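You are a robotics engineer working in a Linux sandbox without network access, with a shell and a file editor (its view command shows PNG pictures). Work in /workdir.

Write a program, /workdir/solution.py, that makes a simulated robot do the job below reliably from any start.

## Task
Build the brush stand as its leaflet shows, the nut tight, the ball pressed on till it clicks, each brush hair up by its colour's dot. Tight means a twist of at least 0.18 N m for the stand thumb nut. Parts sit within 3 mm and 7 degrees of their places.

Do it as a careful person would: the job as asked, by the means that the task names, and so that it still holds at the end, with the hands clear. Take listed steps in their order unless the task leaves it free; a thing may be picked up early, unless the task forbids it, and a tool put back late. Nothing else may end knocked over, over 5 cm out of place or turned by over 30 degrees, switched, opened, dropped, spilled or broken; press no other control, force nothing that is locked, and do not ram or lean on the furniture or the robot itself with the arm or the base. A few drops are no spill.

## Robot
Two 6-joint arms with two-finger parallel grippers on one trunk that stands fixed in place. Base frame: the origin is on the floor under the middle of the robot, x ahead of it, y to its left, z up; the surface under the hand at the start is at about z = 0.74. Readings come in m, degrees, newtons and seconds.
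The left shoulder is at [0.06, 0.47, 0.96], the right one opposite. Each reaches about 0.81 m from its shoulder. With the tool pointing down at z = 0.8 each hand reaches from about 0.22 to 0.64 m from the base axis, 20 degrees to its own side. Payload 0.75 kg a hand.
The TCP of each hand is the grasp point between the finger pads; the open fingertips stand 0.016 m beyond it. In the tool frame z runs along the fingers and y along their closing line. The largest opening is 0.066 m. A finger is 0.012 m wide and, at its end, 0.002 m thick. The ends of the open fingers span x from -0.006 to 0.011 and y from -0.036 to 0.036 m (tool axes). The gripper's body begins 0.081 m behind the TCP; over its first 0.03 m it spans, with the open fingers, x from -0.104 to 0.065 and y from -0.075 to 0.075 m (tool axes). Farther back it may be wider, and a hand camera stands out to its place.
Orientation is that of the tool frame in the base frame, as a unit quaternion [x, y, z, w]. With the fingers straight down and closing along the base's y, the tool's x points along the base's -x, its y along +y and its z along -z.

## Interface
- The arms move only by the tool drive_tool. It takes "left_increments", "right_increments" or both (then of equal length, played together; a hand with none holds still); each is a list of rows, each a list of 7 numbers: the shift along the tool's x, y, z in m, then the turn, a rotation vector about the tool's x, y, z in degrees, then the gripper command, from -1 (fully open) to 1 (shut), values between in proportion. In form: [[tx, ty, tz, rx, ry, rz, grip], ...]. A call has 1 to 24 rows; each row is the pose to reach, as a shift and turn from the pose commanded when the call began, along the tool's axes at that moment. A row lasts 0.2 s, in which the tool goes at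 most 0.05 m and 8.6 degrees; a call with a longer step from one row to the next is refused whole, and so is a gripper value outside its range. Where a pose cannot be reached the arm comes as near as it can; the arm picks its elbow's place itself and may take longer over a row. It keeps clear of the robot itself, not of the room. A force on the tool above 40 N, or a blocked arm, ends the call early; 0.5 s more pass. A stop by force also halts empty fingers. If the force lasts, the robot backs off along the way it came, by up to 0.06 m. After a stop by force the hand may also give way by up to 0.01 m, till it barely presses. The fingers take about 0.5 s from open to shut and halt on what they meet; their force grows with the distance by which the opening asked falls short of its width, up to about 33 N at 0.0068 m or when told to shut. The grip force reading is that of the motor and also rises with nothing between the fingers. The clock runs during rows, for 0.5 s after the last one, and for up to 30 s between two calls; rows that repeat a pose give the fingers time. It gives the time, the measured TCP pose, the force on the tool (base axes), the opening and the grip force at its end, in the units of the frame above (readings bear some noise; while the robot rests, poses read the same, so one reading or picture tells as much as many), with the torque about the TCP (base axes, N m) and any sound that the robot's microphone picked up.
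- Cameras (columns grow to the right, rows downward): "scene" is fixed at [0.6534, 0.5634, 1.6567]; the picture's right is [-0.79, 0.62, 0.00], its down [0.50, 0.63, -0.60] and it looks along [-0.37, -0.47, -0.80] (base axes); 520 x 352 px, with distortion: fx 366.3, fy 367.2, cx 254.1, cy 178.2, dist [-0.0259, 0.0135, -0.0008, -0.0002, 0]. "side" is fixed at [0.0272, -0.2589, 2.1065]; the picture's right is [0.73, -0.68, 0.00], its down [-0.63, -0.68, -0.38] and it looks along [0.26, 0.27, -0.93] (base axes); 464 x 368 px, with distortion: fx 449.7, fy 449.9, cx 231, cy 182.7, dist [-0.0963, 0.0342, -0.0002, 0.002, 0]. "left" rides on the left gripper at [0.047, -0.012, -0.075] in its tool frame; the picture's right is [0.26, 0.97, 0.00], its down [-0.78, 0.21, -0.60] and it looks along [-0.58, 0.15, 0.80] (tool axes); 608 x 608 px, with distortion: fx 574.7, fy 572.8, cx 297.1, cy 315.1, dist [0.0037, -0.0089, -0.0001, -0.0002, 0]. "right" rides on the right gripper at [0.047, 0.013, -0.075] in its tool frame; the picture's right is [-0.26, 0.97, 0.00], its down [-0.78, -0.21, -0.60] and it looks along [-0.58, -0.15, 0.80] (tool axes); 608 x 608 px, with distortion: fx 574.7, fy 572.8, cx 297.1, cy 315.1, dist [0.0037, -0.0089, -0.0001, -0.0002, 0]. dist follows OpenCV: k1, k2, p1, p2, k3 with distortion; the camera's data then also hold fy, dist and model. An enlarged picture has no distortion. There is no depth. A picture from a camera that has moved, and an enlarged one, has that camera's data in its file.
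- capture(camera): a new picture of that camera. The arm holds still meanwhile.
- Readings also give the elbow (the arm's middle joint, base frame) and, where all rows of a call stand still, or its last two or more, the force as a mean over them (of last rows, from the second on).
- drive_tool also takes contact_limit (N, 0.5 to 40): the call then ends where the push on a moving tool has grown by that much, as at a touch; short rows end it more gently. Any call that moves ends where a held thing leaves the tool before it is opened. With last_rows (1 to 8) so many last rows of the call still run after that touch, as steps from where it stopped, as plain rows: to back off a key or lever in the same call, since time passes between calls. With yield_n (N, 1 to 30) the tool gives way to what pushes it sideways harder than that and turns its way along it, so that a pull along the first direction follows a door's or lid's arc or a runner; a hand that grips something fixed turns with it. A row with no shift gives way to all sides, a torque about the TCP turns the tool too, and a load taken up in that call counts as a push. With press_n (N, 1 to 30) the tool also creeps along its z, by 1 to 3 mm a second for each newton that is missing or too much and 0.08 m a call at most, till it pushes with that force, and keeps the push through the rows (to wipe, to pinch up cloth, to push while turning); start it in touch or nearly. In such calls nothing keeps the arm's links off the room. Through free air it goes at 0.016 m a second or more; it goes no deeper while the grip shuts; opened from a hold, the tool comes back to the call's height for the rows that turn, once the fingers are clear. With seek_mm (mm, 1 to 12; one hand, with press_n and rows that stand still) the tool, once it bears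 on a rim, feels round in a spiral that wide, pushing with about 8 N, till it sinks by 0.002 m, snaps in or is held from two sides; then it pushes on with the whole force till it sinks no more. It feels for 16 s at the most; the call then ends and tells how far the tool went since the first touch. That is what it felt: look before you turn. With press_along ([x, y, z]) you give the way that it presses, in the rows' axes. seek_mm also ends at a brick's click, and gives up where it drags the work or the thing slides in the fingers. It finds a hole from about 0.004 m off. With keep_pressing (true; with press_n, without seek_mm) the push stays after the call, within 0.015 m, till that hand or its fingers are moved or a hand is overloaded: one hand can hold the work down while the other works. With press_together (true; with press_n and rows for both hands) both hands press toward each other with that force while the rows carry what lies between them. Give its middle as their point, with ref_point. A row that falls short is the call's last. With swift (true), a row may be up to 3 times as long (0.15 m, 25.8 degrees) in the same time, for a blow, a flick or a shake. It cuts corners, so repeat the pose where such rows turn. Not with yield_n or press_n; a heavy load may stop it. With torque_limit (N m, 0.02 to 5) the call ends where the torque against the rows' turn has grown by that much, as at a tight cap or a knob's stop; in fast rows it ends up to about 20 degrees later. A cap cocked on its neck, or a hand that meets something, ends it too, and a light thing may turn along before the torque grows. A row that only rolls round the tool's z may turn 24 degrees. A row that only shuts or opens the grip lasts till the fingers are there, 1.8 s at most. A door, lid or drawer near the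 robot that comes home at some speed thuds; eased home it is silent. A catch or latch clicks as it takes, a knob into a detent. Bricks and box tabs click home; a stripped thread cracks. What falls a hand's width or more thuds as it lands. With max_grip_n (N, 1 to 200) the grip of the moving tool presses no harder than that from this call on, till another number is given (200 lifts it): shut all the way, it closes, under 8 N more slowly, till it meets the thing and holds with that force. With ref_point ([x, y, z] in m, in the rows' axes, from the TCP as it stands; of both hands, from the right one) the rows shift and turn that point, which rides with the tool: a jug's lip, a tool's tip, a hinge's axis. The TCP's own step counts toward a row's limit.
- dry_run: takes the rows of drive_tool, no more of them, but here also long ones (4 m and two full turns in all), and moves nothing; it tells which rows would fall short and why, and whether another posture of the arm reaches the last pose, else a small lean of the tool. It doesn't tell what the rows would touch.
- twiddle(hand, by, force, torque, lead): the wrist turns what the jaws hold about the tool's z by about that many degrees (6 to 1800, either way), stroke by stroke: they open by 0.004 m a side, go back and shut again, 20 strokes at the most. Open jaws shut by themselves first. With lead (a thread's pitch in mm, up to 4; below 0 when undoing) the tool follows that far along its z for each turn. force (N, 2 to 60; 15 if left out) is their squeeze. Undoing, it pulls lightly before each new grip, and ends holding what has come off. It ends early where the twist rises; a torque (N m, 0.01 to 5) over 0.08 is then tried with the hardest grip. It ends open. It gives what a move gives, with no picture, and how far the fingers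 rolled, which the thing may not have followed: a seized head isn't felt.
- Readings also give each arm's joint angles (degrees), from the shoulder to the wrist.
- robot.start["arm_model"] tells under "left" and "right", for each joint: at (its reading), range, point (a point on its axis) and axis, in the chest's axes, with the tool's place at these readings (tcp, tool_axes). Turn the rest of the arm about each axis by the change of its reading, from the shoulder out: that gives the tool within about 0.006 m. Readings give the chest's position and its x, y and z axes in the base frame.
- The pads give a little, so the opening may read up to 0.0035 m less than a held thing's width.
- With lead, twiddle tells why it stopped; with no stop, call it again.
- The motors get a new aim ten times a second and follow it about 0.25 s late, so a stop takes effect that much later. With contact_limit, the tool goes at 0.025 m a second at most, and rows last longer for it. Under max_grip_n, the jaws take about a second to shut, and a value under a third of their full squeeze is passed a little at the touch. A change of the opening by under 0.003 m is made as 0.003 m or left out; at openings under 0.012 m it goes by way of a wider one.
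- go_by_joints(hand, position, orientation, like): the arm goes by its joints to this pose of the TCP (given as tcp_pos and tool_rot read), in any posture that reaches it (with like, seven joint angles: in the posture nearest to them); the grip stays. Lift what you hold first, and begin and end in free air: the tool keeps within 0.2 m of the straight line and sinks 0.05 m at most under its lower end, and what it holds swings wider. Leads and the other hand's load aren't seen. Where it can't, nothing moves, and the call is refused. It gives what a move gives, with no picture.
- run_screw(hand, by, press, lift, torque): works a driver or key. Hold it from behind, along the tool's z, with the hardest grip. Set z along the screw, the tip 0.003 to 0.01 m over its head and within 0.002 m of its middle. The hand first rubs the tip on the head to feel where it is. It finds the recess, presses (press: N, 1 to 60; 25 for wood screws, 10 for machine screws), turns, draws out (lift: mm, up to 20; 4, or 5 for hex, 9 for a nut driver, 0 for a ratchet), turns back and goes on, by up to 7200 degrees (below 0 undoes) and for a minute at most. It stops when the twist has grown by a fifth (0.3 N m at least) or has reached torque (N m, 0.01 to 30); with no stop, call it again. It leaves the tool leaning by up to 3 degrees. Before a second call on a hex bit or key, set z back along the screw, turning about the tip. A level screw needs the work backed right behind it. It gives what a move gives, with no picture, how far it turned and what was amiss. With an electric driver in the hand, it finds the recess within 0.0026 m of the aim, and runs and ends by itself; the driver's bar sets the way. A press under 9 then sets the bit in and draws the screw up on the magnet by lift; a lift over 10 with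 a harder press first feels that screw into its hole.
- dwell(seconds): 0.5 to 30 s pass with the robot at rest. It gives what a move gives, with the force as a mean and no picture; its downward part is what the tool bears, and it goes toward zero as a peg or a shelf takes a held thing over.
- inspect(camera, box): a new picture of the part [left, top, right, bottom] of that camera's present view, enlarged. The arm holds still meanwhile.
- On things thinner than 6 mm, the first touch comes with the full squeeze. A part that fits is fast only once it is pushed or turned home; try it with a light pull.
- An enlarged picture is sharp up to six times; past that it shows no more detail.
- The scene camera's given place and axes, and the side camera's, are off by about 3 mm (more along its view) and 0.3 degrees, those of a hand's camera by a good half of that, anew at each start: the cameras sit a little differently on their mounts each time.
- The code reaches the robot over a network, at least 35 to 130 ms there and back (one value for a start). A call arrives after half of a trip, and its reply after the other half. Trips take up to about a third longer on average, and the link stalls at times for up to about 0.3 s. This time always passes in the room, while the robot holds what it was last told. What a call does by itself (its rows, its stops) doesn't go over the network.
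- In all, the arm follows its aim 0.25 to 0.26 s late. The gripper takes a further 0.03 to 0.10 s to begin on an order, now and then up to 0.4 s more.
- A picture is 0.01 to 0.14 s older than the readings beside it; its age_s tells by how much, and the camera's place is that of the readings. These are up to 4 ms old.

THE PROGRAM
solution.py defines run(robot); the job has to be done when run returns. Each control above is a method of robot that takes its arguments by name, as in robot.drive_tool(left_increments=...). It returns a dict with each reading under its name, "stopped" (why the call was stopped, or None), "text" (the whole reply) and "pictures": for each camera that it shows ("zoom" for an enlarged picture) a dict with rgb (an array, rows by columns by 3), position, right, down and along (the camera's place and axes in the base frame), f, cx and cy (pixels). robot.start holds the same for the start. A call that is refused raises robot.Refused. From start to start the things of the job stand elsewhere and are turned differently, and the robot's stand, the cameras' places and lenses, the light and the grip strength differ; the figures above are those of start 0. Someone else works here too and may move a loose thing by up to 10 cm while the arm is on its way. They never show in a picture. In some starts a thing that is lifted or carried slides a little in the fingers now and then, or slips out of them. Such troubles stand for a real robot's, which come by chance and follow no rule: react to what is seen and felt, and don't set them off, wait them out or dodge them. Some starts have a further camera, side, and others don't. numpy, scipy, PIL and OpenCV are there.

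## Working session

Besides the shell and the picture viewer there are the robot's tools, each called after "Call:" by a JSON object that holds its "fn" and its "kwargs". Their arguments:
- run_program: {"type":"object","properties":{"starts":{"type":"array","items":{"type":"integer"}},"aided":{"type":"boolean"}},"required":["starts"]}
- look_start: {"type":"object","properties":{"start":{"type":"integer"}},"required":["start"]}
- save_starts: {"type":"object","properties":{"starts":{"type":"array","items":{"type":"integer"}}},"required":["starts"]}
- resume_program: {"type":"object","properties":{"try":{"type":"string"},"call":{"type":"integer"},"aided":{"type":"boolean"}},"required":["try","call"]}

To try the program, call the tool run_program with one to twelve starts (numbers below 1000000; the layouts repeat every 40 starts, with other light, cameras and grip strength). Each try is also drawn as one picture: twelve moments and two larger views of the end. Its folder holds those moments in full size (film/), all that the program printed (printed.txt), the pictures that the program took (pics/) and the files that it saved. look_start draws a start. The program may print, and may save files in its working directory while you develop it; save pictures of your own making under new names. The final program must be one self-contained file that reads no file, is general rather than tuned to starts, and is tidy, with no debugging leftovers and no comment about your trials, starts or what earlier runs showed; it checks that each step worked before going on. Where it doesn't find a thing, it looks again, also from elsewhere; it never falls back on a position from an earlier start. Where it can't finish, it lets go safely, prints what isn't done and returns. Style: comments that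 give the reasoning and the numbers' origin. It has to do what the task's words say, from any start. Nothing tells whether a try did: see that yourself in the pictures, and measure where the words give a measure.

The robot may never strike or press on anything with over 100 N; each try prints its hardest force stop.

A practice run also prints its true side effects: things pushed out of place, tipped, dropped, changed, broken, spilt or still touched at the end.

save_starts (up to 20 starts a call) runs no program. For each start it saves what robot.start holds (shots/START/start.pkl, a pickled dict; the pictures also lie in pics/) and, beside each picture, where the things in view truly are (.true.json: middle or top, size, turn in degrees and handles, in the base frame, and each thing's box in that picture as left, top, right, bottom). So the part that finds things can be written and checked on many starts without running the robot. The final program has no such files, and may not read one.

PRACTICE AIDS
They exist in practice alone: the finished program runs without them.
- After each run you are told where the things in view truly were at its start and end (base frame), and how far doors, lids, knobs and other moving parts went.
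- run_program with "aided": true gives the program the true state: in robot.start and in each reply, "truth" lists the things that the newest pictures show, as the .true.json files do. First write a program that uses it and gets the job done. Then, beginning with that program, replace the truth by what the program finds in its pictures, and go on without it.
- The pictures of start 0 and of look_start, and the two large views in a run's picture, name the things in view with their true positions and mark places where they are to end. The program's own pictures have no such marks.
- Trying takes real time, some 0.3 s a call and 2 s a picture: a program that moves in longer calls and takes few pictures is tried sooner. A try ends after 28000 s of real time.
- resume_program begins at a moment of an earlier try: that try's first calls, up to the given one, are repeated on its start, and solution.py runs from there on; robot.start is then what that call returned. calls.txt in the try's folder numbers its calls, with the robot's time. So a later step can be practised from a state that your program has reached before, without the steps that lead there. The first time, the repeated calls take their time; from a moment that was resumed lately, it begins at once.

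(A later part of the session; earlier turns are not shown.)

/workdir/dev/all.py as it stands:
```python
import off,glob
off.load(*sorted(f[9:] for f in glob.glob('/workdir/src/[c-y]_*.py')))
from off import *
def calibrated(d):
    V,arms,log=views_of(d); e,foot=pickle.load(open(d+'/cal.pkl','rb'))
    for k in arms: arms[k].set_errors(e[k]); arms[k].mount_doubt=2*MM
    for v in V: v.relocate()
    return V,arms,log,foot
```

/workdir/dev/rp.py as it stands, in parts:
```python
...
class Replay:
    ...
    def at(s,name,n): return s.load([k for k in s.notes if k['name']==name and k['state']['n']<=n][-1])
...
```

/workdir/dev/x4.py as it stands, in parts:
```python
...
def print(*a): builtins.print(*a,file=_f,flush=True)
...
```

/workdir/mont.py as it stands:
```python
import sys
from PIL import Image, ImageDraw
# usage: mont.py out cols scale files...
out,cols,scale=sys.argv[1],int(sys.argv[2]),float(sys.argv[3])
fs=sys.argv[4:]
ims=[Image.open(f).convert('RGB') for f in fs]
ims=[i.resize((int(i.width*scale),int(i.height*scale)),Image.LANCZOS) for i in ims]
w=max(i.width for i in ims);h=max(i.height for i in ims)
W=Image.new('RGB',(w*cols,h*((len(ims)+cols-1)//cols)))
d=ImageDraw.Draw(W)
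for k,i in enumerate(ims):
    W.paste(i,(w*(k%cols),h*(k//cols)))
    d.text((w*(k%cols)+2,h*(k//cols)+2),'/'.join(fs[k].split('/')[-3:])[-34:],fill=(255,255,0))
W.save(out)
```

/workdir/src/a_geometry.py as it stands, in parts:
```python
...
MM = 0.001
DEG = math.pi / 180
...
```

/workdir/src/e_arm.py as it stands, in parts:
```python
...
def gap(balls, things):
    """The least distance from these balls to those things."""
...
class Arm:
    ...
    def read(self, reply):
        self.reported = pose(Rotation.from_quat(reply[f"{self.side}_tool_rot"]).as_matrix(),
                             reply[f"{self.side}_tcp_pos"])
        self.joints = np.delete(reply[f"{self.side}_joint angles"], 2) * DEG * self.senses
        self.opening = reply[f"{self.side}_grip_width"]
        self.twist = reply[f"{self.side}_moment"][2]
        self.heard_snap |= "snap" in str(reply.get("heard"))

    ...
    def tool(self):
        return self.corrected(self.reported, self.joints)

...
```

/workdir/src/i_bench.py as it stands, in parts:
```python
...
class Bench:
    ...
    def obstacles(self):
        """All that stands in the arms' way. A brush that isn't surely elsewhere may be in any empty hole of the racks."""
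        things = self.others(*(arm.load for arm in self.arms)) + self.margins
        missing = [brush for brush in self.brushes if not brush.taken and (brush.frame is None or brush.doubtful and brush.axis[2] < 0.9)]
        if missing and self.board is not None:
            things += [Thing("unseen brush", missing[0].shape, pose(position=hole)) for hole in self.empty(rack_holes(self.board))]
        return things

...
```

```bash
cd /workdir; cat src/i_bench.py
```

```text
# ---------------------------------------------------------------------------
# The bench: what is where, and the looking that keeps this true
# ---------------------------------------------------------------------------

class Bench:
    def __init__(self, robot):
        self.robot = robot
        self.foot = Thing("foot", foot_shape(), close=True, paint="white")
        self.foot_doubtful = False
        self.stack, self.brushes = stack_parts(), brush_parts()
        self.parts = self.stack + self.brushes
        _, _, self.sockets, _, self.guide, _, self.nut, self.ball = self.stack
        # Until the bench has been seen, all the room up to a standing brush's hair counts as taken.
        self.fixtures = [Thing("unknown", Block((1.0, 1.6, 0.2)), pose(position=(0.65, 0, TABLE + 0.105)))]
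        self.board, self.margins = None, robot_margins()
        self.arms = left, right = [Arm(robot, side, self.obstacles) for side in ("left", "right")]
        left.other, right.other = right, left
        self.chance = np.random.default_rng(0)

    def others(self, *but):
        return [thing for thing in (self.foot, *self.fixtures, *self.parts) if thing.frame is not None and thing not in but]

    def obstacles(self):
        """All that stands in the arms' way. A brush that isn't surely elsewhere may be in any empty hole of the racks."""
        things = self.others(*(arm.load for arm in self.arms)) + self.margins
        missing = [brush for brush in self.brushes if not brush.taken and (brush.frame is None or brush.doubtful and brush.axis[2] < 0.9)]
        if missing and self.board is not None:
            things += [Thing("unseen brush", missing[0].shape, pose(position=hole)) for hole in self.empty(rack_holes(self.board))]
        return things

    def empty(self, holes, *but):
        tips = [brush.frame[:2, 3] for brush in self.others(*but) if brush.slender]
        return [hole for hole in holes if all(norm(tip - hole[:2]) > 0.02 for tip in tips)]

    def stand(self):
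        return [self.foot] + [part for part in self.stack if part.fitted]

    def place_of(self, part):
        """Where a part belongs. A brush follows the holes, for the discs have some play on the post."""
        seat = self.foot.frame @ part.seat
        if not (part.slender and self.guide.fitted):
            return seat
        low, high = (min((apply(disc.frame, station(k, HOLE_RING, 3 * MM)) for k in range(8)),
                         key=lambda hole: norm(hole - seat[:3, 3])) for disc in (self.sockets, self.guide))
        return pose(None, (*(low + high)[:2] / 2, seat[2, 3]))

    def centre(self, part):
        """The post centres a part better than a picture can tell. Its turn stays as measured, and a nut's or ball's height."""
        place = self.place_of(part)[:3, 3]
        if part in (self.nut, self.ball):
            place[2] = part.frame[2, 3]
        part.frame, part.close = pose(about_z(heading(part.frame[:, 0])), place), True

    def nearer_arm(self, point):
        """The arm nearer to a point, with its fingers out of the picture and the other arm out of its way."""
        arm = min(self.arms, key=lambda arm: norm(arm.shoulder - point))
        arm.other.park()
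        arm.open()
        return arm

    # -- the survey

    def overlook(self, arm, target):
        """A picture of a place from high above, as steep as the arm can reach."""
        arm.open()
        for tilt in range(-15, 50, 10):
            joints = arm.reach(arm.looking(target, 0.42, heading(target - arm.shoulder), tilt * DEG))
            if joints is not None and gap(arm.balls(joints), arm.surroundings()) > 10 * MM:
                arm.travel(joints)
                break
        return arm.look()

    def sweep(self, arm, shift=0 * Z):
        """Overlapping pictures of an arm's half of the bench."""
        rows = (0.02, 0.18, 0.34) if arm.side == "left" else (-0.08, -0.22, -0.36)
        views = [self.overlook(arm, self.foot.frame[:3, 3] + shift * (1, arm.sign, 0) + (x, y, 0))
                 for k, y in enumerate(rows) for x in (-0.21, -0.05, 0.11)[::(-1) ** k]]
        arm.park()
        return views

    def circle_foot(self, arm):
        """Pictures of the foot from postures as unlike each other as can be had."""
        target, things, options = apply(self.foot.frame, 40 * MM * Z), arm.surroundings(), []
        for distance, azimuth, tilt, roll in self.chance.uniform((0.22, -50, 0, -60), (0.42, 50, 50, 60), (600, 4)):
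            azimuth = heading(target - arm.shoulder) + azimuth * DEG
            joints = arm.reach(arm.looking(target, distance, azimuth, tilt * DEG, roll * DEG, row=-0.1))
            if joints is not None and gap(arm.balls(joints), things) > 20 * MM:
                options.append((distance, joints))
        if not options:
            raise Trouble(f"the {arm.side} arm can't get a view of the foot")
        options = np.array([joints for _, joints in sorted(options, key=first)[:60]])
        weights, chosen, views = (3, 3, 2, 1, 1, 1), [arm.joints], []
        for _ in range(8):
            chosen.append(options[cdist(options * weights, np.multiply(chosen, weights)).min(1).argmax()])
        for joints in sorted(chosen[1:], key=lambda joints: joints[3]):
            arm.travel(joints)
            views.append(arm.look())
        return views

    def survey(self):
        """Calibrate both arms on the foot, whose dots make a good target, and find everything else."""
        views, sightings = [], []

        def take_in(new):
            views.extend(new)
            sightings.extend(Sighting(view, fit) for view in new if (fit := find_foot(self.foot.shape, view)))
            if sightings:
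                self.foot.frame, _ = calibrate(self.arms, sightings)

        for arm in self.arms:
            arm.set_errors(0 * arm.errors)
            arm.park()
        for y, x in itertools.product((0, 0.25, -0.2), (0.5, 0.3)):
            if not sightings:
                take_in([self.overlook(self.arms[0], np.array([x, y, MAT]) + self.chance.uniform(-0.03, 0.03, 3))])
        if not sightings:
            raise Trouble("the foot is not to be seen")
        for arm in self.arms:
            take_in(self.circle_foot(arm))
            take_in(self.sweep(arm))
        # A sound sighting misfits by 2 to 5 standard deviations. A few worse ones
        # are bad fits; more of them mean that the foot was moved meanwhile.
        for _ in range(5):
            self.foot.frame, misfits = calibrate(self.arms, sightings)
            if misfits.max() < 8:
                break
            del sightings[misfits.argmax()]
        if misfits.max() > 20 or any(sum(sighting.view.arm is arm for sighting in sightings) < 5 for arm in self.arms):
            raise Trouble("the views of the foot don't agree")
        # The foot stands 3 cm beyond the board's middle, unless it has been moved.
        board = self.foot.frame @ pose(position=-0.03 * X)
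        for view in views:
            view.arm.mount_doubt = 1.5 * MM
            view.relocate()
        self.find_fixtures(views, board)
        self.find(self.parts, views)

    def find_fixtures(self, views, board):
        for view in views:
            view.balance(board)
        self.board = find_board(views, board)
        self.fixtures = [*furniture(), *board_fixtures(self.board), find_leaflet(views, self.board)]

    # -- finding things again

    def find(self, parts, views, sides=(0.54, 1.2)):
        """Look for parts on and round the board: the large ones first, for they may hide the small."""
        for view in views:
            view.balance(self.board)
        cells = apply(self.board, 0.03 * X) + grid(sides, CELL)
        holes = np.array([*rack_holes(self.board), *(self.place_of(brush)[:3, 3] for brush in self.brushes if self.guide.fitted)])
        for kind in ((True, False), (False, True), (False, False)):
            find_parts([part for part in parts if (part.keyed, part.slender) == kind], views, cells, holes, self.others())

    def take_stock(self):
        """Find all loose parts anew, each time from somewhat other places. Those not seen keep their last place."""
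        self.arms[1].park()
        shift = self.chance.uniform((-0.07, -0.06, 0), (0.07, 0.08, 0))
        views = [view for arm in self.arms for view in self.sweep(arm, shift)]
        before = {part: part.frame for part in self.parts if not part.fitted}
        for part in before:
            part.frame = None
        self.find_fixtures(views, self.board)
        self.find(list(before), views, (0.62, 1.5))
        for part, frame in before.items():
            if part.frame is None:
                part.frame, part.doubtful = frame, True

    def views_round(self, points, radius, screens):
        """Three enlarged pictures of a place, from low down, across its length and from directions unlike each other."""
        def wish(direction):
            return (2 * abs(direction[2] + 0.55) + 40 * abs(direction @ (points[-1] - points[0]))
                    + 4 * max((direction @ unit(middle - view.eye) for view in views), default=0))

        middle, views = np.mean(points, axis=0), []
        arm = self.nearer_arm(middle)
        for _ in range(3):
            arm.travel(vantage(arm, points, screens, wish))
            views.append(arm.look_closely(middle, radius))
            views[-1].balance(self.board)
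        return views

    def confirm(self, part):
        """Look closely where a part is believed to be. If it is there, take its exact pose; else forget its place."""
        others = self.others(part)
        for _ in range(2):
            believed = part.middle
            views = self.views_round(apply(part.frame, np.outer((0.5, 1.5), part.shape.middle)), part.shape.size + 18 * MM, others)
            part.frame = examine(part, part.frame, views, others)
            if likeness(part, part.frame, views, others) < 0.4:
                part.frame = None
                return False
            # Farther off than this, it may have been cut by a picture's edge.
            if norm(part.middle - believed) < 10 * MM:
                break
        return True

    def guesses(self, part):
        """Where to look for a part: where it was last, at its place, round about, and then anywhere on the bench."""
        if part.frame is not None:
            part.last_seen = part.middle
            yield part.frame
            if norm((part.last_seen - self.place_of(part)[:3, 3])[:2]) < 10 * MM:
                yield shifted(self.place_of(part), part.drop * Z)
        earlier = part.guesses
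        if part.last_seen is not None:
            arm = self.nearer_arm(spot := np.array([*part.last_seen[:2], MAT]))
            self.find([part], [self.overlook(arm, target) for target in circle(spot, 0.11, 5)[0]])
        yield from part.guesses[:4] + earlier
        self.take_stock()
        yield from part.guesses

    def locate(self, part):
        tried = []
        for guess in self.guesses(part):
            middle, part.frame = apply(guess, part.shape.middle), None
            if all(norm(middle - other) > 10 * MM for other in tried):
                tried.append(middle)
                part.frame = guess
                if self.confirm(part):
                    part.guesses = []
                    return
        raise Trouble(f"the {part.name} is not to be seen")

    def move_stand(self, frame):
        """Take the foot to be in this pose, level on the board, and all that is on it to have gone along."""
        back, self.foot.frame = inverse(self.foot.frame), pose(about_z(heading(frame[:, 0])), (*frame[:2, 3], MAT))
        for part in self.parts:
            if part.fitted:
                part.frame = self.foot.frame @ back @ part.frame

    def fit_disc(self, disc, views, doubt):
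        """A fit of a disc on the post; its square hole lets it turn by 4 degrees either way."""
        return max((Fit(disc.shape, disc.frame @ pose(about_z(angle * DEG)), views, [doubt, doubt, 0.3 * MM, 1e-4, 1e-4, 4 * DEG],
                        self.others(disc), reach=10) for angle in (0, -4, 4, -8, 8)), key=lambda fit: fit.hits)

    def locate_stand(self):
        """Find the foot again, with all that is on it, and see how the discs with the holes are turned."""
        arm = self.nearer_arm(self.foot.middle)
        for target in circle(self.foot.middle, 0.06, 5)[0]:
            if fit := find_foot(Group(self.stand()), self.overlook(arm, target)):
                self.move_stand(fit.frame)
                break
        loose = self.others(self.foot, *(part for part in self.parts if part.fitted))
        views = self.views_round([apply(self.foot.frame, 55 * MM * Z)], 0.1, loose)
        fit = Fit(self.foot.shape, self.foot.frame, views, [3 * MM] * 3 + [1e-4, 1e-4, 3 * DEG], self.others(self.foot),
                  pivot=0 * Z, reach=14)
        if fit.support < 0.45:
            raise Trouble("the stand is not to be seen")
        self.move_stand(fit.frame)
        self.foot_doubtful = False
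        for disc in (self.sockets, self.guide):
            if disc.fitted:
                disc.frame = self.fit_disc(disc, views, 0.5 * MM).frame
                self.centre(disc)

    # -- measuring from close by

    def measure(self, part, views, reach, doubt=(3 * MM, 3 * MM, 1.5 * MM)):
        """Refine the pose of a part at rest that is within reach of where it is believed to be."""
        if in_rack(part, part.frame):
            floor = MAT + RACK_STEP * (part.frame[2, 3] > MAT + 0.6 * RACK_STEP)
            part.frame = shifted(part.frame, (floor - part.frame[2, 3]) * Z)
        others, lean = self.others(part), (2 if part.keyed else 0.3) * DEG
        slips = [(aligned(part, part.frame, view, reach, others) - part.frame)[:3, 3] for view in views]
        doubt, axes = [*doubt, lean, lean, 5 * DEG], None
        if part.slender:
            # One camera sees only a short piece of it, which tells little of its place along itself or its lean to the eye.
            lean = (0.05 if views[0].arm is views[-1].arm else 2) * DEG
            side = unit(np.cross(part.middle - views[0].eye, part.axis))
            doubt, axes = [2 * MM, 2 * MM, 0.3 * MM, lean, 2 * DEG, lean], np.c_[side, np.cross(part.axis, side), part.axis]
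        fit = max((Fit(part.shape, part.frame, views, doubt, others, axes=axes, reach=10, slips=slips)
                   for slips in (0, slips)), key=lambda fit: fit.hits)
        # Where nothing is, grain and chance edges give a support of up to a third.
        if fit.support < 0.42:
            raise Trouble(f"the {part.name} is not where it should be")
        part.frame = fit.frame

    def stand_shift(self, view):
        """How far from its known place a view shows the stand, which is the error left in that view's pose."""
        stand = self.stand()
        fit = Fit(Group(stand), self.foot.frame, [view], [0.5 * MM] * 3 + [1e-4] * 3, self.others(*stand), reach=10)
        shift = (fit.frame - self.foot.frame)[:3, 3]
        if fit.count > 100 and (fit.support < 0.35 or norm(shift[:2]) > 3 * MM):
            self.foot_doubtful = True
            raise Trouble("the stand has moved")
        return shift * (fit.hits > 60)

    def hole_shift(self, view, hole):
        """How far from where it is expected a view shows a hole of the racks."""
        shape, guess, others = rack_hole_shape(), pose(position=hole), [brush for brush in self.brushes if brush.frame is not None]
        fit = Fit(shape, match(shape, guess, view, 6 * MM, others, Z)[1], [view], [2 * MM, 2 * MM, *[1e-5] * 4], others, reach=3)
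        return (fit.frame - guess)[:3, 3] * (fit.support > 0.42)

    def at_stand(self, frame):
        return norm((frame - self.foot.frame)[:2, 3]) < 0.05

    def as_seen(self, part, goal, view):
        """A part's goal, shifted to where a view shows the stand or the rack that it is at."""
        if in_rack(part, goal):
            return shifted(goal, self.hole_shift(view, (*goal[:2, 3], MAT)))
        return shifted(goal, self.stand_shift(view)) if self.at_stand(goal) else goal

    def watch(self, arm, views):
        """Measure how the load sits in the hand; it may have slid or swivelled between the pads."""
        part, tool, others = arm.load, arm.tool, self.others(arm.load)
        pinch = apply(inverse(arm.in_hand), (FINGER_MIDDLE, 0, FINGER_TIP - PINCH))
        axes, doubt = tool[:3, :3], [1 * MM, 0.5 * MM, 1 * MM, 0.7 * DEG, 3 * DEG, 2 * DEG]
        if part.slender:
            # If it were free to, a fit would slide along the handle's taper to suit a blurred width.
            axes, doubt = axes @ swing(Z, arm.in_hand[:3, 2] * (1, 0, 1)), [1 * MM, 0.5 * MM, 0.3 * MM, 1 * DEG, 3 * DEG, 1 * DEG]

        def fit_from(guess):
            return Fit(part.shape, guess, views, doubt, others, axes=axes, pivot=pinch, reach=10)

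        def search(guesses):
            guesses = [aligned(part, guess, views[-1], 8 * MM, others) for guess in guesses]
            if part.slender:
                guesses = [tool @ between_pads(inverse(tool) @ guess) for guess in guesses]
            return max(map(fit_from, guesses), key=lambda fit: fit.hits)

        fit = fit_from(tool @ arm.in_hand)
        if fit.support < 0.75:
            # Each step swings the part's far end by about 3 mm. One outline of the ball can't tell its swing.
            at_pinch, step = tool @ arm.in_hand @ pose(position=pinch), 3 * MM / part.shape.size * tool[:3, 1]
            swung = search(nudged(at_pinch, np.r_[0 * Z, k * step]) @ pose(position=-pinch)
                           for k in ([0] if part.shape.smooth else range(-6, 7)))
            fit = swung if swung.hits > 1.15 * fit.hits else fit
        if fit.support < 0.42 and part.keyed:
            # Only a dish or disc has edges enough to tell how far it has sunk away from the camera.
            fit = search(shifted(tool @ arm.in_hand, -depth * MM * Z) for depth in (3, 6, 9, 12))
        if fit.support < 0.42 or not arm.holds(part):
            raise Trouble(f"the {part.name} has slipped")
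        part.frame, arm.in_hand = fit.frame, inverse(tool) @ fit.frame
```

```bash
cd /workdir; sed -n 1,300p src/j_job.py
```

```text
# ---------------------------------------------------------------------------
# The job
# ---------------------------------------------------------------------------

class Job(Bench):
    def __init__(self, robot):
        super().__init__(robot)
        self.tight = self.clicked = False
        # A picture in which next to nothing is found can leave a fit without a solution.
        self.mishaps = (Trouble, robot.Refused, ValueError, cv2.error)
        self.taken_from = None

    # -- planning a move

    def free_poses(self, part, rotation):
        """A few poses of a part, so turned, with 3 cm of room round it on the board; those handiest for both arms first."""
        spots, frame = apply(self.board, grid(BOARD_SIDES, 15 * MM).reshape(-1, 3)), resting(part.shape, rotation, 0 * Z)
        points = spots[:, None] + apply(frame, part.shape.skin[::5])
        room = (np.divide(BOARD_SIDES, 2) - abs(apply(inverse(self.board), points)[..., :2])).min(2) + 15 * MM
        for thing in self.others(part):
            if not isinstance(thing.shape, Slab):
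                room = np.minimum(room, thing.shape.distance(apply(inverse(thing.frame), points)))
        chosen = []
        for spot in sorted(spots[room.min(1) > 30 * MM],
                           key=lambda spot: sum((norm(spot - arm.shoulder) - 0.45) ** 2 for arm in self.arms)):
            if len(chosen) < 6 and all(norm(spot - other) > 0.08 for other in chosen):
                chosen.append(spot)
        return [shifted(frame, spot) for spot in chosen]

    def halts(self, part, lean):
        """Poses with this lean in which a part can be put down for a while."""
        if part.slender and not lean:
            holes = [self.place_of(brush)[:3, 3] for brush in self.brushes if self.guide.fitted and brush is not part]
            return [pose(position=hole + part.drop * Z) for hole in self.empty((*holes, *rack_holes(self.board)), part)]
        # Left leaning sideways or towards the robot, it is easy to take again from its top end.
        return [frame for azimuth in ((90, 180, 270) if lean else (0,))
                for frame in self.free_poses(part, about_z(azimuth * DEG) @ about_y(lean))]

    def move_home(self, part, frames):
        """The two stances of a move from one of these poses to the part's place; None if no grip suits both."""
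        seat = shifted(self.place_of(part), part.drop * Z)
        for shallow in (False, True):
            grips = [Grip(slant, part.floor, shallow) for slant in part.slants]
            if move := best_move(stances(self.arms, part, frames, grips), stances(self.arms, part, [seat], grips)):
                return move
        return None

    def move_to_halt(self, part, frames, leans, suits):
        """The same for a move to a halt that suits. For that any slant will do, and other places along the part."""
        offsets = (0, -33, 32, -63) if part.slender else (0,) if part is self.ball else (0, -3, 3)
        # Of a nut that lies on its head, the fingertips reach only the upper part.
        floor = part.floor - 5 * MM * (part is self.nut and frames[0][2, 2] < -0.5)
        # Fingers that run along a brush can't back away from it.
        slants, unsuited = [slant for slant in range(-170, 180, 10) if 20 <= abs(slant) <= 160 or not part.slender], []
        for offset, shallow in [(0, False)] + [(offset, True) for offset in offsets]:
            grips = [Grip(slant, floor + offset * MM, shallow) for slant in slants]
            starts = [start for start in stances(self.arms, part, frames, grips) if start.crowding < math.inf]
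            for lean in leans if starts else ():
                ends = stances(self.arms, part, self.halts(part, lean), sorted({start.grip for start in starts}))
                while move := best_move(starts, [end for end in ends if end.frame.tobytes() not in unsuited]):
                    if suits(move[1].frame):
                        return move
                    unsuited.append(move[1].frame.tobytes())
        return None

    def plan(self, part):
        """A part's next move, on a way to its place with as few halts as can be; None if there is none."""
        def by_one_halt(frames):
            return self.move_to_halt(part, frames, part.rests if part.slender else [0], lambda frame: self.move_home(part, [frame]))

        if not self.move_home(part, [shifted(self.place_of(part), part.drop * Z)]):
            return None
        frames = part.either_way()
        # The lean of a nut or ball is known well enough only when it stands on its flat.
        direct = part not in (self.nut, self.ball) or part.axis[2] > 0.94
        move = direct and self.move_home(part, frames) or by_one_halt(frames)
        if move or part.slender:
            return move
        return (self.move_to_halt(part, frames, part.rests[1:], lambda frame: by_one_halt([frame]))
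                or self.any_move(part, lambda frame: True))

    def any_move(self, part, suits):
        """A move to a halt that suits, however the part then lies. Failing that, a mere start: the halt is left open."""
        move = self.move_to_halt(part, part.either_way(), part.rests, suits)
        if not (move or part.slender or part.keyed) and (start := last_resort(self.arms, part)):
            return [start]
        return move

    @contextlib.contextmanager
    def supposing(self, frames):
        """For planning: as if these parts were in these poses."""
        real = {part: part.frame for part in frames}
        try:
            for part in frames:
                part.frame = frames[part]
            yield
        finally:
            for part in real:
                part.frame = real[part]

    def blockers(self, part):
        """A move that a part would have without some of the others, and those others."""
        def without(others):
            with self.supposing({other: shifted(other.frame, -Z) for other in others}):
                return self.plan(part)

        blockers = [other for other in self.others(part) if other in self.parts and (other.slender or not other.fitted)]
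        move = without(blockers)
        for other in sorted(blockers, key=lambda other: (not other.slender, -norm(other.middle - part.middle))) if move else ():
            rest = [thing for thing in blockers if thing is not other]
            if better := (without(rest) if any(stance.needs(other, other.frame) for stance in move) else move):
                move, blockers = better, rest
        if not (move and blockers):
            for arm in self.arms:
                arm.unlucky.clear()
            raise Trouble(f"no grip reaches the {part.name}")
        return move, blockers

    def stance_at(self, part, slants, swing_by=0.0, shallow=False):
        """The best stance at a fitted part from which the hand can also turn so far either way about the post."""
        def free(stance, angle):
            path = stance.arm.arc(stance.joints, self.foot.middle, angle)
            return (len(path) >= abs(angle) / (6 * DEG) and strain([stance.joints, *path]) < 3
                    and all(gap(stance.arm.balls(joints, stance.opening), strangers) > 10 * MM for joints in path))

        strangers = [thing for thing in self.others(part) if not thing.close]
        for stance in sorted(stances(self.arms, part, [part.frame], [Grip(slant, part.floor, shallow) for slant in slants]),
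                             key=lambda stance: stance.strain + 0.03 * abs(stance.grip.slant - slants[0])):
            if stance.crowding < math.inf and free(stance, swing_by) and free(stance, -swing_by):
                return stance
        raise Trouble(f"no grip reaches the {part.name}")

    # -- picking and placing

    def approach(self, stance):
        """Put the open fingers round a part, looking twice on the way in."""
        arm, part = stance.arm, stance.part
        part.frame, part.doubtful = stance.frame, True
        arm.other.park()
        arm.open(stance.opening + 10 * MM)
        arm.travel(stance.behind)
        views = [arm.look()]
        self.measure(part, views, 8 * MM)
        moved = difference(part.frame @ stance.hold, stance.frame @ stance.hold)
        if norm(moved[:3]) > 6 * MM or norm(moved[3:]) > 10 * DEG:
            raise Trouble(f"the {part.name} has been moved")
        arm.open(stance.opening)
        arm.slide(behind(part.frame @ stance.hold, 14 * MM), 7 * MM)
        views.append(arm.look())
        self.measure(part, views, 2 * MM)
        arm.move_to(part.frame @ stance.hold)

    def grasp(self, stance):
        arm, part = stance.arm, stance.part
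        arm.shut()
        if not arm.holds(part):
            raise Trouble(f"the fingers missed the {part.name}")
        arm.load, self.taken_from = part, stance.frame
        arm.in_hand = between_pads(inverse(arm.tool) @ part.frame, part is self.ball and stance.grip.roll != 0)
        part.taken = True

    def pick(self, start):
        arm = start.arm
        self.approach(start)
        if start.grip.shallow:
            arm.follow([arm.aim], push=2.5)
        self.grasp(start)
        arm.move_by(start.lift * Z, 7 * MM)

    def post_watcher(self, end, tip):
        """Have the other arm look on from the side, for a hand's own camera can't see a brush's tip."""
        def wish(direction):
            # The edges of a brush that shows within 15 mm of it, even from behind, could be taken for its own.
            asides = abs(offsets @ unit(np.cross(direction, Z))) / (15 * MM)
            return 3 * (1 - abs(direction @ side)) + 2 * abs(direction[2] + 0.45) + np.maximum(1 - asides, 0).sum()

        arm, side = end.arm, (end.frame @ end.hold)[:3, 1]
        offsets = np.reshape([brush.middle - tip for brush in self.others(end.part) if brush.slender], (-1, 3))
        room = [arm.bulk(joints) for joints in (end.above, end.joints, end.behind)]
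        arm.other.open()
        arm.other.travel(vantage(arm.other, tip + np.outer((5, 30, 60), MM * Z), self.obstacles() + room[:1], wish, room))

    def views_of(self, arm, part, point):
        """A picture by the working hand and, of a brush, one by the arm that looks on."""
        return [arm.look()] + ([arm.other.look_closely(point + 30 * MM * Z, 80 * MM)] if part.slender else [])

    def hover(self, end, goal, lift):
        """Bring the load over its goal by eye; that goal as it was seen is returned."""
        arm, part = end.arm, end.part
        # The rod's chamfer takes in a bore from 1.4 mm off, and the holes a brush's tip from 2 to 3 mm.
        tolerance = 1.3 * MM if part.slender else 0.9 * MM if self.at_stand(goal) else 4 * MM
        for _ in range(4):
            part.frame = arm.tool @ arm.in_hand
            views = self.views_of(arm, part, goal[:3, 3] + lift)
            self.watch(arm, views)
            # To make up for more than this, the hand would leave the room that was planned for it.
            if between(arm.in_hand[:3, 2], end.hold[2, :3]) > 14 * DEG:
                raise Trouble(f"the {part.name} has swivelled in the fingers")
            seen = self.as_seen(part, goal, views[-1])
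            miss = difference(shifted(seen, lift), part.frame)
            if norm(miss[:2]) < 1.2 * tolerance and abs(miss[2]) < 3 * MM and norm(miss[3:]) < 2.5 * DEG:
                break
            arm.home_in(shifted(seen, lift), tolerance)
        return seen

    def lower(self, arm, height):
        """Lower the load to a height. False if it sticks on the way.

        The arm gives by about 1 mm a newton, so its lag behind the aim tells of a touch far better than the force does.
        """
        free, wiggles = difference(arm.tool, arm.aimed)[2], 0
        for _ in range(50):
            left = (arm.tool @ arm.in_hand)[2, 3] - height
            lag = difference(arm.tool, arm.aimed)[2] - free
            if left < 1.2 * MM and lag > 1.5 * MM or left < -1 * MM:
                return True
            wiggles = wiggles + 1 if lag > 3 * MM else 0
            if wiggles > 6:
                break
            if wiggles:
                arm.wiggle(min(wiggles, 3) * 0.8 * MM)
            else:
                arm.move_by(-min(8 * MM, left + 3 * MM - lag) * Z, 4 * MM, rest=0)
        return False

    def place(self, end, azimuth):
        """Carry the load, held from this azimuth, to its end stance, lower it there, let go and look at it."""
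        arm, part = end.arm, end.part
        # The part may be turned about its axis to suit the grip at this end.
        goal = end.frame @ pose(about_z((end.azimuth - azimuth) * DEG))
        lift = headroom(part, goal, self.obstacles()) * Z
        arm.travel(end.above)
        if part.slender:
            self.post_watcher(end, goal[:3, 3] + lift)
        # Along its line of sight the onlooker can't judge the tip, so that is where to search.
        search = 2 * MM * part.slender * level(heading(goal[:3, 3] - arm.other.tool[:3, 3]))
        for sense in (0, -1, 1):
            height = self.hover(end, goal, lift + sense * search)[2, 3]
            # On open ground, a load that sticks is as good as down.
            if self.lower(arm, height) or norm(lift) < 4 * MM:
                break
            if in_rack(part, arm.tool @ arm.in_hand):
                # It stands on the step in the hole, where it will keel over a little.
                self.let_go(arm, end.opening)
                self.locate(part)
                return
            arm.move_by(lift + (height + 8 * MM - (arm.aimed @ arm.in_hand)[2, 3]) * Z)
        else:
            raise Trouble(f"the {part.name} sticks on its way down")
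        self.let_go(arm, end.opening)
        self.measure(part, views := self.views_of(arm, part, goal[:3, 3] + lift + 30 * MM * Z), 4 * MM)
        if part.keyed:
            # Held in the hand, a dish or disc hides the stand.
            self.as_seen(part, goal, views[-1])

    def let_go(self, arm, opening):
        if part := arm.load:
            part.frame = arm.tool @ arm.in_hand
            if not arm.holds(part):
                part.frame = resting(part.shape, part.frame[:3, :3], ground(part.middle, self.obstacles()))
        arm.load = None
        arm.open(opening)
        arm.slide(behind(arm.aimed, BACK_OFF), 8 * MM)

    def in_place(self, part):
        seat = self.place_of(part)
        miss = part.middle - apply(seat, part.shape.middle)
        lean = min(between(frame[:3, 2], Z) for frame in part.either_way())
        return norm(miss[:2]) < (6 if part.slender else 3) * MM and -3 * MM < miss[2] < part.drop + 2.5 * MM and lean < 7 * DEG

    def set_upright(self, end):
        """A brush just let go may keel over by the 1.5 degrees of play in its holes, which takes its middle up to 3 mm out."""
        arm, brush = end.arm, end.part
        for _ in range(4):
            if not (brush.slender and self.in_place(brush) and between(brush.axis, Z) > 0.8 * DEG):
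                return
            hold = inverse(arm.in_hand)
            arm.slide(behind(brush.frame @ hold, 14 * MM), 7 * MM)
            self.measure(brush, self.views_of(arm, brush, brush.middle), 2 * MM)
            arm.move_to(brush.frame @ hold)
            self.grasp(end)
            # Halfway between the discs it still crosses the holes' axis.
            pivot = apply(brush.frame, 28 * MM * Z)
            upright = pose(swing(brush.axis, Z), pivot + 1 * MM * Z) @ shifted(brush.frame, -pivot)
            arm.move_to(upright @ inverse(arm.in_hand))
            self.let_go(arm, end.opening)
            self.measure(brush, self.views_of(arm, brush, brush.middle), 4 * MM)

    def carry(self, start, end=None):
        with wary_of(start):
            self.pick(start)
        if end:
            with wary_of(end):
                self.place(end, start.azimuth)
                self.set_upright(end)
        else:
            self.put_down(start.arm)

    def put_down(self, arm):
        """Put a load down as it now sits in the hand, back where it was or at any halt."""
```

```bash
cd /workdir; sed -n 300,570p src/j_job.py; cat src/z_run.py
```

```text
        """Put a load down as it now sits in the hand, back where it was or at any halt."""
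        part = arm.load
        arm.other.park()
        azimuth, grip = grip_of(arm.in_hand)
        choices = [self.halts(part, lean) for lean in (*part.rests, between((arm.tool @ arm.in_hand)[:3, 2], Z))]
        # A small part is better off upright in the open than as it lay.
        choices.insert(0 if part.slender or part.keyed else len(choices), [self.taken_from])
        for frames in choices:
            for end in sorted(stances([arm], part, frames, [grip]), key=lambda end: end.strain):
                if end.crowding < math.inf:
                    with wary_of(end):
                        self.place(end, azimuth)
                    return
        raise Trouble(f"there is no place for the {part.name}")

    def set_aside(self, part, wanted):
        """Put a part where it is out of the way of the wanted move. If brushes hem it in, they have to go first."""
        def move_off(thing):
            return self.any_move(thing, lambda frame: not any(stance.needs(thing, frame) for stance in wanted)
                                 and (thing is part or apart(frame) > 0.12))

        def apart(frame):
            return norm((frame - part.frame)[:2, 3])

        if part.doubtful:
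            self.locate(part)
        neighbours = [brush for brush in self.others(part) if brush.slender and apart(brush.frame) < 0.12]
        while any(stance.needs(part, part.frame) for stance in wanted):
            choice = [part, *sorted(neighbours, key=lambda brush: apart(brush.frame))]
            if not (move := next(filter(None, map(move_off, choice)), None)):
                raise Trouble(f"the {part.name} is in the way")
            move[0].part.fitted = False
            self.carry(*move)
            if move[0].part is part:
                return
            neighbours.remove(move[0].part)

    def bring_forward(self, part):
        """Move a part out from behind the post, if the stand will bar the way to it by the time of its turn."""
        def handy(frame):
            with self.supposing({other: self.place_of(other) for other in self.stack[:self.stack.index(part)]} | {part: frame}):
                return len(self.plan(part) or ()) == 2

        if part.frame is not None and not handy(part.frame):
            self.locate(part)
            if not handy(part.frame) and (move := self.any_move(part, handy)):
                self.foot_doubtful = True
                self.carry(*move)

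    def fit(self, part, make_way=True):
        """Bring a part to its place, by way of halts if need be. If it may not make way for itself, it may have to wait."""
        if self.foot_doubtful:
            self.locate_stand()
        part.fitted = False
        for _ in range(6):
            if part.doubtful or part.frame is None:
                self.locate(part)
            if not self.in_place(part):
                if move := self.plan(part):
                    self.carry(*move)
                elif not make_way:
                    return
                else:
                    move, blockers = self.blockers(part)
                    if not any([self.persist(self.set_aside, other, move, tries=2) for other in blockers]):
                        break
            if self.in_place(part):
                part.fitted, part.doubtful = True, False
                if not part.slender:
                    self.centre(part)
                return
        raise Trouble(f"the {part.name} does not get to its place")

    # -- the nut and the ball

    def stroke(self, arm, angle, pieces=1):
        """Grip, turn about the post, open and turn back. The greatest twist read on the way is returned."""
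        back, twists = [arm.aim], []
        arm.shut()
        for _ in range(pieces):
            back += (path := arm.arc(arm.aim, self.foot.middle, angle / pieces))
            arm.follow(path, rest=0)
            twists.append(arm.twist)
        arm.open(self.nut.width + 10 * MM)
        arm.follow(back[-2::-1])
        return max(twists)

    def follow_nut(self, arm, grip, doubt=(1e-5, 1e-5, 2 * MM)):
        """See where the strokes have dragged the stand and how high the nut is on it, and go to this grip on the nut."""
        view = arm.look()
        fit = self.fit_disc(self.guide, [view], 3 * MM)
        if fit.support < 0.35:
            raise Trouble("the stand has moved")
        self.move_stand(shifted(self.foot.frame, (fit.frame - self.guide.frame)[:3, 3]))
        self.guide.frame = fit.frame
        self.centre(self.guide)
        self.measure(self.nut, [view], 2 * MM, doubt)
        arm.slide(shifted(grip, self.nut.frame[:3, 3]))

    def run_down(self, arm):
        """Turn the nut in long strokes to within a millimetre of the washer; its 5.6 turns take 24 of them."""
        arm.follow(arm.arc(arm.aim, self.foot.middle, 42 * DEG))
        grip = shifted(arm.aimed, -self.nut.frame[:3, 3] - 0.5 * MM * Z)
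        # The first picture fixes where the rod is as seen from here, so that the others give the nut's height.
        self.follow_nut(arm, grip, (2 * MM, 2 * MM, 1e-5))
        for _ in range(36):
            height = (self.nut.frame - self.place_of(self.nut))[2, 3]
            if height < 1 * MM or self.stroke(arm, -84 * DEG) > TIGHT and height < 2 * MM:
                return
            self.follow_nut(arm, grip)
        raise Trouble("the nut does not run down its thread")

    def tighten(self):
        """Screw the nut down. The arms can't point straight down at the post, so the hand swings round it.

        The full grip slips on the nut at 0.2 to 0.3 N m, which makes it a torque wrench. The twist
        is read at rest, when it has already eased by a fifth, so a reading of TIGHT is on the safe side.
        """
        self.nut.doubtful = True
        self.fit(self.nut)
        stance = self.stance_at(self.nut, self.nut.slants, 42 * DEG)
        arm, twists = stance.arm, []
        self.approach(stance)
        self.run_down(arm)
        # A long slip would walk the fingers off the nut, so the last strokes are short.
        # The swing to where they begin shows what the joints' friction alone reads as.
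        arm.follow(arm.arc(arm.aim, self.foot.middle, -24 * DEG))
        friction, grip = max(arm.twist, 0), shifted(arm.aimed, -self.nut.frame[:3, 3])
        for _ in range(36):
            self.follow_nut(arm, grip)
            twists.append(self.stroke(arm, -36 * DEG, 3) - friction)
            if sum(twist >= TIGHT for twist in twists) == 5:
                break
        # One high reading may be noise, so the second highest counts.
        twist = sorted(twists)[-2]
        print(f"The nut took a twist of {twist:.2f} N m.")
        self.tight = twist >= TIGHT
        self.let_go(arm, stance.opening)
        self.nut.frame = self.place_of(self.nut)
        self.foot_doubtful = True
        if not self.tight:
            raise Trouble("the nut does not read as tight")

    def true_up(self):
        """Tightening drags the discs round as far as their play goes; turn the holes back over the dots."""
        def seen_skew():
            self.locate_stand()
            return wrap(heading(self.guide.frame[:, 0]) - heading(self.foot.frame[:, 0]), 45 * DEG)

        # The clamped discs creep after the fingers by 1.3 degrees a stroke, or more with a strong grip; the nut stays.
        skew, creep = seen_skew(), 1.3 * DEG
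        for _ in range(4):
            if abs(skew) < 1.5 * DEG:
                return
            # Only nearly level fingers fit between the disc and the nut's rim.
            stance = self.stance_at(self.guide, (75, 72), 12 * DEG, shallow=True)
            self.approach(stance)
            for _ in range(strokes := max(1, round(abs(skew) / creep))):
                self.stroke(stance.arm, -math.copysign(9 * DEG, skew))
            self.let_go(stance.arm, stance.opening)
            self.centre(self.guide)
            before, skew = skew, seen_skew()
            creep = max(abs(skew - before) / strokes, 1.3 * DEG)

    def press_ball(self):
        """Press with the shut fingertips on the ball's top, for between the pads it slips at 10 N."""
        stance = self.stance_at(self.ball, self.ball.slants[1:])
        arm = stance.arm
        top = apply(self.place_of(self.ball), (self.ball.shape.height + self.ball.drop) * Z)
        touch = pose((stance.frame @ stance.hold)[:3, :3], top) @ pose(position=(-FINGER_MIDDLE - 5 * MM, 0, -FINGER_TIP))
        arm.other.park()
        arm.travel(stance.above)
        arm.slide(shifted(touch, 12 * MM * Z))
        arm.shut()
        arm.slide(shifted(touch, 6 * MM * Z))
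        arm.move_to(touch)
        # Push fits take up to 25 N, the joints' friction some more, and the robot stops at 40 N.
        for push in range(7, 36, 4):
            if not any(arm.heard_snap for arm in self.arms):
                arm.follow([arm.aim], push=push)
        self.clicked = any(arm.heard_snap for arm in self.arms)
        arm.move_by(12 * MM * Z)
        self.let_go(arm, stance.opening)
        self.measure(self.ball, [arm.look()], 2 * MM)
        self.centre(self.ball)
        if not self.clicked:
            raise Trouble("the ball does not click")

    def review(self):
        """Look the stand over; a brush that doesn't show where it was left is looked for."""
        self.locate_stand()
        views = self.views_round([apply(self.foot.frame, ROD_TOP * Z)], 0.1, [])
        for brush in self.brushes:
            if brush.fitted and likeness(brush, brush.frame, views, self.others(brush)) < 0.3:
                brush.fitted, brush.doubtful = False, True
                self.locate(brush)
                brush.fitted = self.in_place(brush)

    # -- keeping going

    def lift_clear(self, arm):
        arm.move_by(headroom(arm.load, arm.tool @ arm.in_hand, self.obstacles()) * Z)

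    def set_down_below(self, arm):
        lowest = apply(arm.tool @ arm.in_hand, arm.load.shape.skin)[:, 2].min()
        arm.move_by((TABLE - lowest) * Z, contact_limit=6)

    def recover(self):
        """Put back what a hand holds, and get the hands clear."""
        for arm in self.arms:
            arm.read(self.robot.dwell(seconds=1.0))
            if self.board is not None and gap(arm.balls(arm.joints, carried=arm.carried), self.stand()) < 25 * MM:
                self.foot_doubtful = True
            for way_out in (self.lift_clear, self.put_down) * 3 + (self.set_down_below,):
                if arm.load and arm.holds(arm.load):
                    with contextlib.suppress(*self.mishaps):
                        way_out(arm)
            with contextlib.suppress(*self.mishaps):
                if arm.load or gap(arm.balls(arm.joints), self.obstacles()) < 15 * MM:
                    self.let_go(arm, arm.load.width + 8 * MM if arm.load else arm.opening + 8 * MM * (arm.grip == 1))

    def persist(self, step, *arguments, tries=6):
        """Do a step; after a trouble, look again and begin it anew. False if it never works."""
        for attempt in range(tries):
            try:
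                if attempt == 2 and self.board is not None:
                    # Something else may have been moved into the way.
                    self.take_stock()
                step(*arguments)
                return True
            except self.mishaps as trouble:
                print(f"Trouble: {trouble}")
                self.recover()
        return False

    def fit_brushes(self):
        # The racks are on the right, so the holes far from that arm are filled while the near ones are still empty.
        shoulder = self.arms[1].shoulder
        for make_way in (False, True, True, True):
            loose, waiting = [brush for brush in self.brushes if not brush.fitted], []
            for due in sorted(loose, key=lambda brush: -norm(self.place_of(brush)[:3, 3] - shoulder)):
                # Each brush leaves room and a free hole behind, so those that had to wait get another turn.
                waiting = [brush for brush in (due, *waiting) if self.persist(self.fit, brush, make_way, tries=3) and not brush.fitted]
            if loose:
                self.persist(self.review, tries=2)

    def build(self):
        if not self.persist(self.survey, tries=3):
            return
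        for part in self.stack[3:]:
            self.persist(self.bring_forward, part, tries=2)
        if not all(self.persist(self.fit, part) for part in self.stack[:-1]):
            return
        self.persist(self.tighten, tries=4)
        self.persist(self.true_up, tries=2)
        if self.persist(self.fit, self.ball):
            self.persist(self.press_ball)
        self.persist(self.locate_stand, tries=2)
        self.fit_brushes()
        for arm in self.arms:
            self.persist(arm.park, tries=2)

    def undone(self):
        return ([f"the {part.name} is not in its place" for part in self.parts if not part.fitted]
                + ["the nut is not tight"] * (not self.tight) + ["the ball has not clicked"] * (not self.clicked))


def run(robot):
    job = Job(robot)
    job.build()
    if job.undone():
        print(f"Not done: {'; '.join(job.undone())}.")
    else:
        print("The brush stand is built.")
```

View /workdir/runs/060_start4020/film.png

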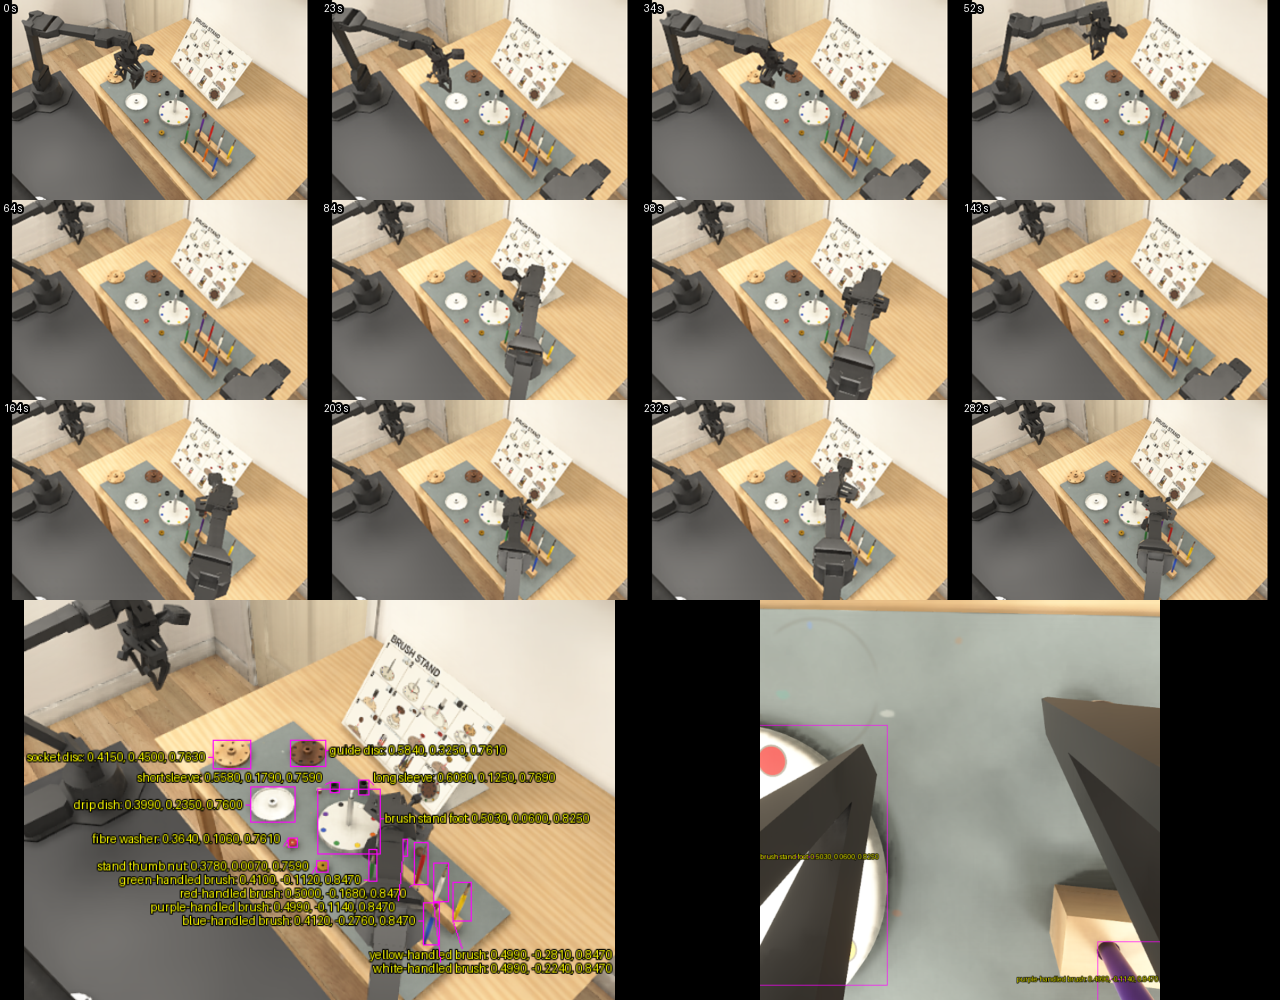

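```bash
cd /workdir; cat dev/t_log.py; cat dev/rp.py 2>/dev/null || find . -name rp.py | head; cat py; sed -n 85,120p runs/060_start4020/calls.txt | cut -c1-200; ls runs/060_start4020/pics | tail -20
```

```text
import time, pickle
_OUT=[]
def say(*a):
    s=' '.join(np.array2string(np.asarray(x),precision=2,suppress_small=True,max_line_width=200) if isinstance(x,np.ndarray) else ('%.4g'%x if isinstance(x,float) else str(x)) for x in a)
    _OUT.append('[%d] '%Log.n+s)
class Log:
    n=0
    def __init__(s, robot):
        s.r=robot; s.log=[]; s.start=robot.start; s.Refused=robot.Refused
        s.log.append(('start',{},s.strip(robot.start)))
    def strip(s,r):
        r=dict(r); r['pictures']={c:{k:v for k,v in p.items() if k!='rgb'} for c,p in r.get('pictures',{}).items()}; r['call']=Log.n
        return r
    def __getattr__(s,n):
        def f(**k):
            Log.n+=1
            t=time.time()
            if Log.n>2700: raise RuntimeError('too many calls')
            try: r=getattr(s.r,n)(**k)
            except s.Refused as e: Log.n-=1; say('REFUSED',n,e,np.array(k.get('like',0)).round()); raise
            rr=s.strip(r); rr['real']=time.time()-t; s.log.append((n,k,rr))
            if r.get('stopped'): say('STOPPED',n,r['stopped'])
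            return r
        return f
    def note(s,**k): s.log.append(('note',k,{}))
    def save(s):
        pickle.dump(s.log,open('log.pkl','wb')); open('out.txt','w').write('\n'.join(_OUT)+'\n')
def truth(robot,name):
    return [t for t in robot.start['truth'] if name in t['name']][0]
def run(robot):
    robot=Log(robot)
    try: main(robot)
    except Exception:
        import traceback; say('EXCEPTION',traceback.format_exc()[-900:]); print('EXCEPTION')
    finally: robot.save()
"""offline replay: R=Replay('033_start54'); job,args=R.at('find',170); R.view(call)"""
from all import *
import off
exec('def state'+open('/workdir/dev/t_dbg.py').read().split('def state')[1].split('def restore')[0],off.__dict__); set_state=off.set_state
class Replay:
    def __init__(s,run):
        S,s.log=shots('/workdir/runs/'+run); s.S={x['call']:x for x in S}; s.job=Job(Fake(s.log))
        s.notes=[l[1] for l in s.log if l[0]=='note' and 'state' in l[1]]
    def view(s,c):
        x=s.S[c]; A=s.job.arms[x['cam']=='right']; keep=dict(A.__dict__); A.read(x['read']); v=View(dict(x['pic'],rgb=rgb(x)),A); A.__dict__.update(keep); v.call=c; v.truth=x['truth']; return v
    def load(s,k):
        set_state(s.job,k['state']); N={p.name:p for p in s.job.parts}; N.update({a.side:a for a in s.job.arms})
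        return s.job,[[s.view(c) for c in a] if isinstance(a,list) else N.get(a) for a in k['args']]
    def at(s,name,n): return s.load([k for k in s.notes if k['name']==name and k['state']['n']<=n][-1])
    def views(s,a,b): return [s.view(c) for c in s.S if a<=c<=b]
#!/bin/bash
PYTHONPATH=$PYTHONPATH:/workdir/dev exec python "$@"
85 164.5 s inspect
86 182.4 s drive_tool
87 189.0 s drive_tool
88 192.8 s drive_tool
89 192.9 s capture
90 194.0 s drive_tool
91 196.2 s drive_tool
92 196.3 s capture
93 198.0 s drive_tool
94 199.6 s dwell
95 201.2 s dwell
96 203.5 s drive_tool
97 217.0 s drive_tool
98 223.4 s drive_tool
99 225.7 s drive_tool
100 225.8 s inspect
101 232.0 s drive_tool
102 236.2 s drive_tool
103 236.3 s inspect
104 241.6 s drive_tool
105 241.7 s inspect
106 259.3 s drive_tool
107 267.4 s drive_tool
108 268.6 s go_by_joints
109 274.0 s drive_tool
110 276.1 s drive_tool
111 276.1 s capture
112 277.8 s dwell
113 279.4 s dwell
114 280.4 s drive_tool
115 282.2 s drive_tool
092_right.json
092_right.png
098_zoom.json
098_zoom.png
102_zoom.json
102_zoom.png
105_zoom.json
105_zoom.png
111_right.json
111_right.png
114_right.json
114_right.png
124_zoom.json
124_zoom.png
128_zoom.json
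128_zoom.png
130_zoom.json
130_zoom.png
138_right.json
138_right.png
```

```bash
cd /workdir; cat > /tmp/a.py <<'E'
from rp import *
np.set_printoptions(precision=1,suppress=True,linewidth=200)
R=Replay('060_start4020')
print([(k['name'],k['state']['n']) for k in R.notes])
job,args=R.at('measure',92)
A=job.arms[1]
for l in R.log:
    if l[0]=='note': continue
    r=l[2]
    if 86<=r['call']<=116:
        A.read(r)
        balls=A.balls(A.joints)
        g=sorted((round(gap(balls,[t])/MM,1),t.name) for t in job.obstacles())[:4]
        print(r['call'],l[0],A.joints/DEG,A.tool[:3,3]/MM,'F',r['right_wrist_force'],'op',round(A.opening/MM),g)
E
./py /tmp/a.py; ls runs/060_start4020/film; python3 mont.py /tmp/m.png 3 0.8 runs/060_start4020/pics/111_right.png runs/060_start4020/pics/114_right.png runs/060_start4020/pics/138_right.png
```

```text
[('survey', 0), ('find', 77), ('plan', 77), ('plan', 77), ('plan', 77), ('plan', 77), ('plan', 77), ('locate', 77), ('confirm', 77), ('plan', 85), ('plan', 85), ('pick', 85), ('approach', 85), ('measure', 89), ('measure', 92), ('recover', 93), ('let_go', 95), ('plan', 96), ('locate', 96), ('confirm', 96), ('plan', 105), ('plan', 105), ('pick', 105), ('approach', 105), ('measure', 111), ('recover', 111), ('let_go', 113)]
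86 drive_tool [ 35.2  26.4  69.3   3.9  68.7 -19.1] [ 492.7 -154.9  979.8] F [3.0, 1.3, 2.7] op 48 [(np.float64(20.4), 'red brush'), (np.float64(42.1), 'purple brush'), (np.float64(203.6), "deck's margin"), (np.float64(210.3), 'board')]
87 drive_tool [  40.9   43.6   43.7  -10.8   67.5 -118.5] [562.9 -88.1 970.6] F [-14.3, -13.6, -3.1] op 48 [(np.float64(40.4), 'purple brush'), (np.float64(164.0), "deck's margin"), (np.float64(189.3), 'deck'), (np.float64(196.1), 'board')]
88 drive_tool [  43.3   57.2   50.2  -18.8   45.  -144.4] [577.2 -55.6 810.5] F [2.9, 2.4, 3.5] op 48 [(np.float64(5.0), 'green brush'), (np.float64(5.6), 'purple brush'), (np.float64(31.9), 'red brush'), (np.float64(43.2), 'board')]
00_0s.png
01_23s.png
02_34s.png
03_52s.png
04_64s.png
05_84s.png
06_98s.png
07_143s.png
08_164s.png
09_203s.png
10_232s.png
11_282s.pngTraceback (most recent call last):
  File "/tmp/a.py", line 11, in <module>
    A.read(r)
    ~~~~~~^^^
  File "src/e_arm.py", line 70, in read
    self.reported = pose(Rotation.from_quat(reply[f"{self.side}_tool_rot"]).as_matrix(),
                                            ~~~~~^^^^^^^^^^^^^^^^^^^^^^^^^
KeyError: 'right_tool_rot'
```

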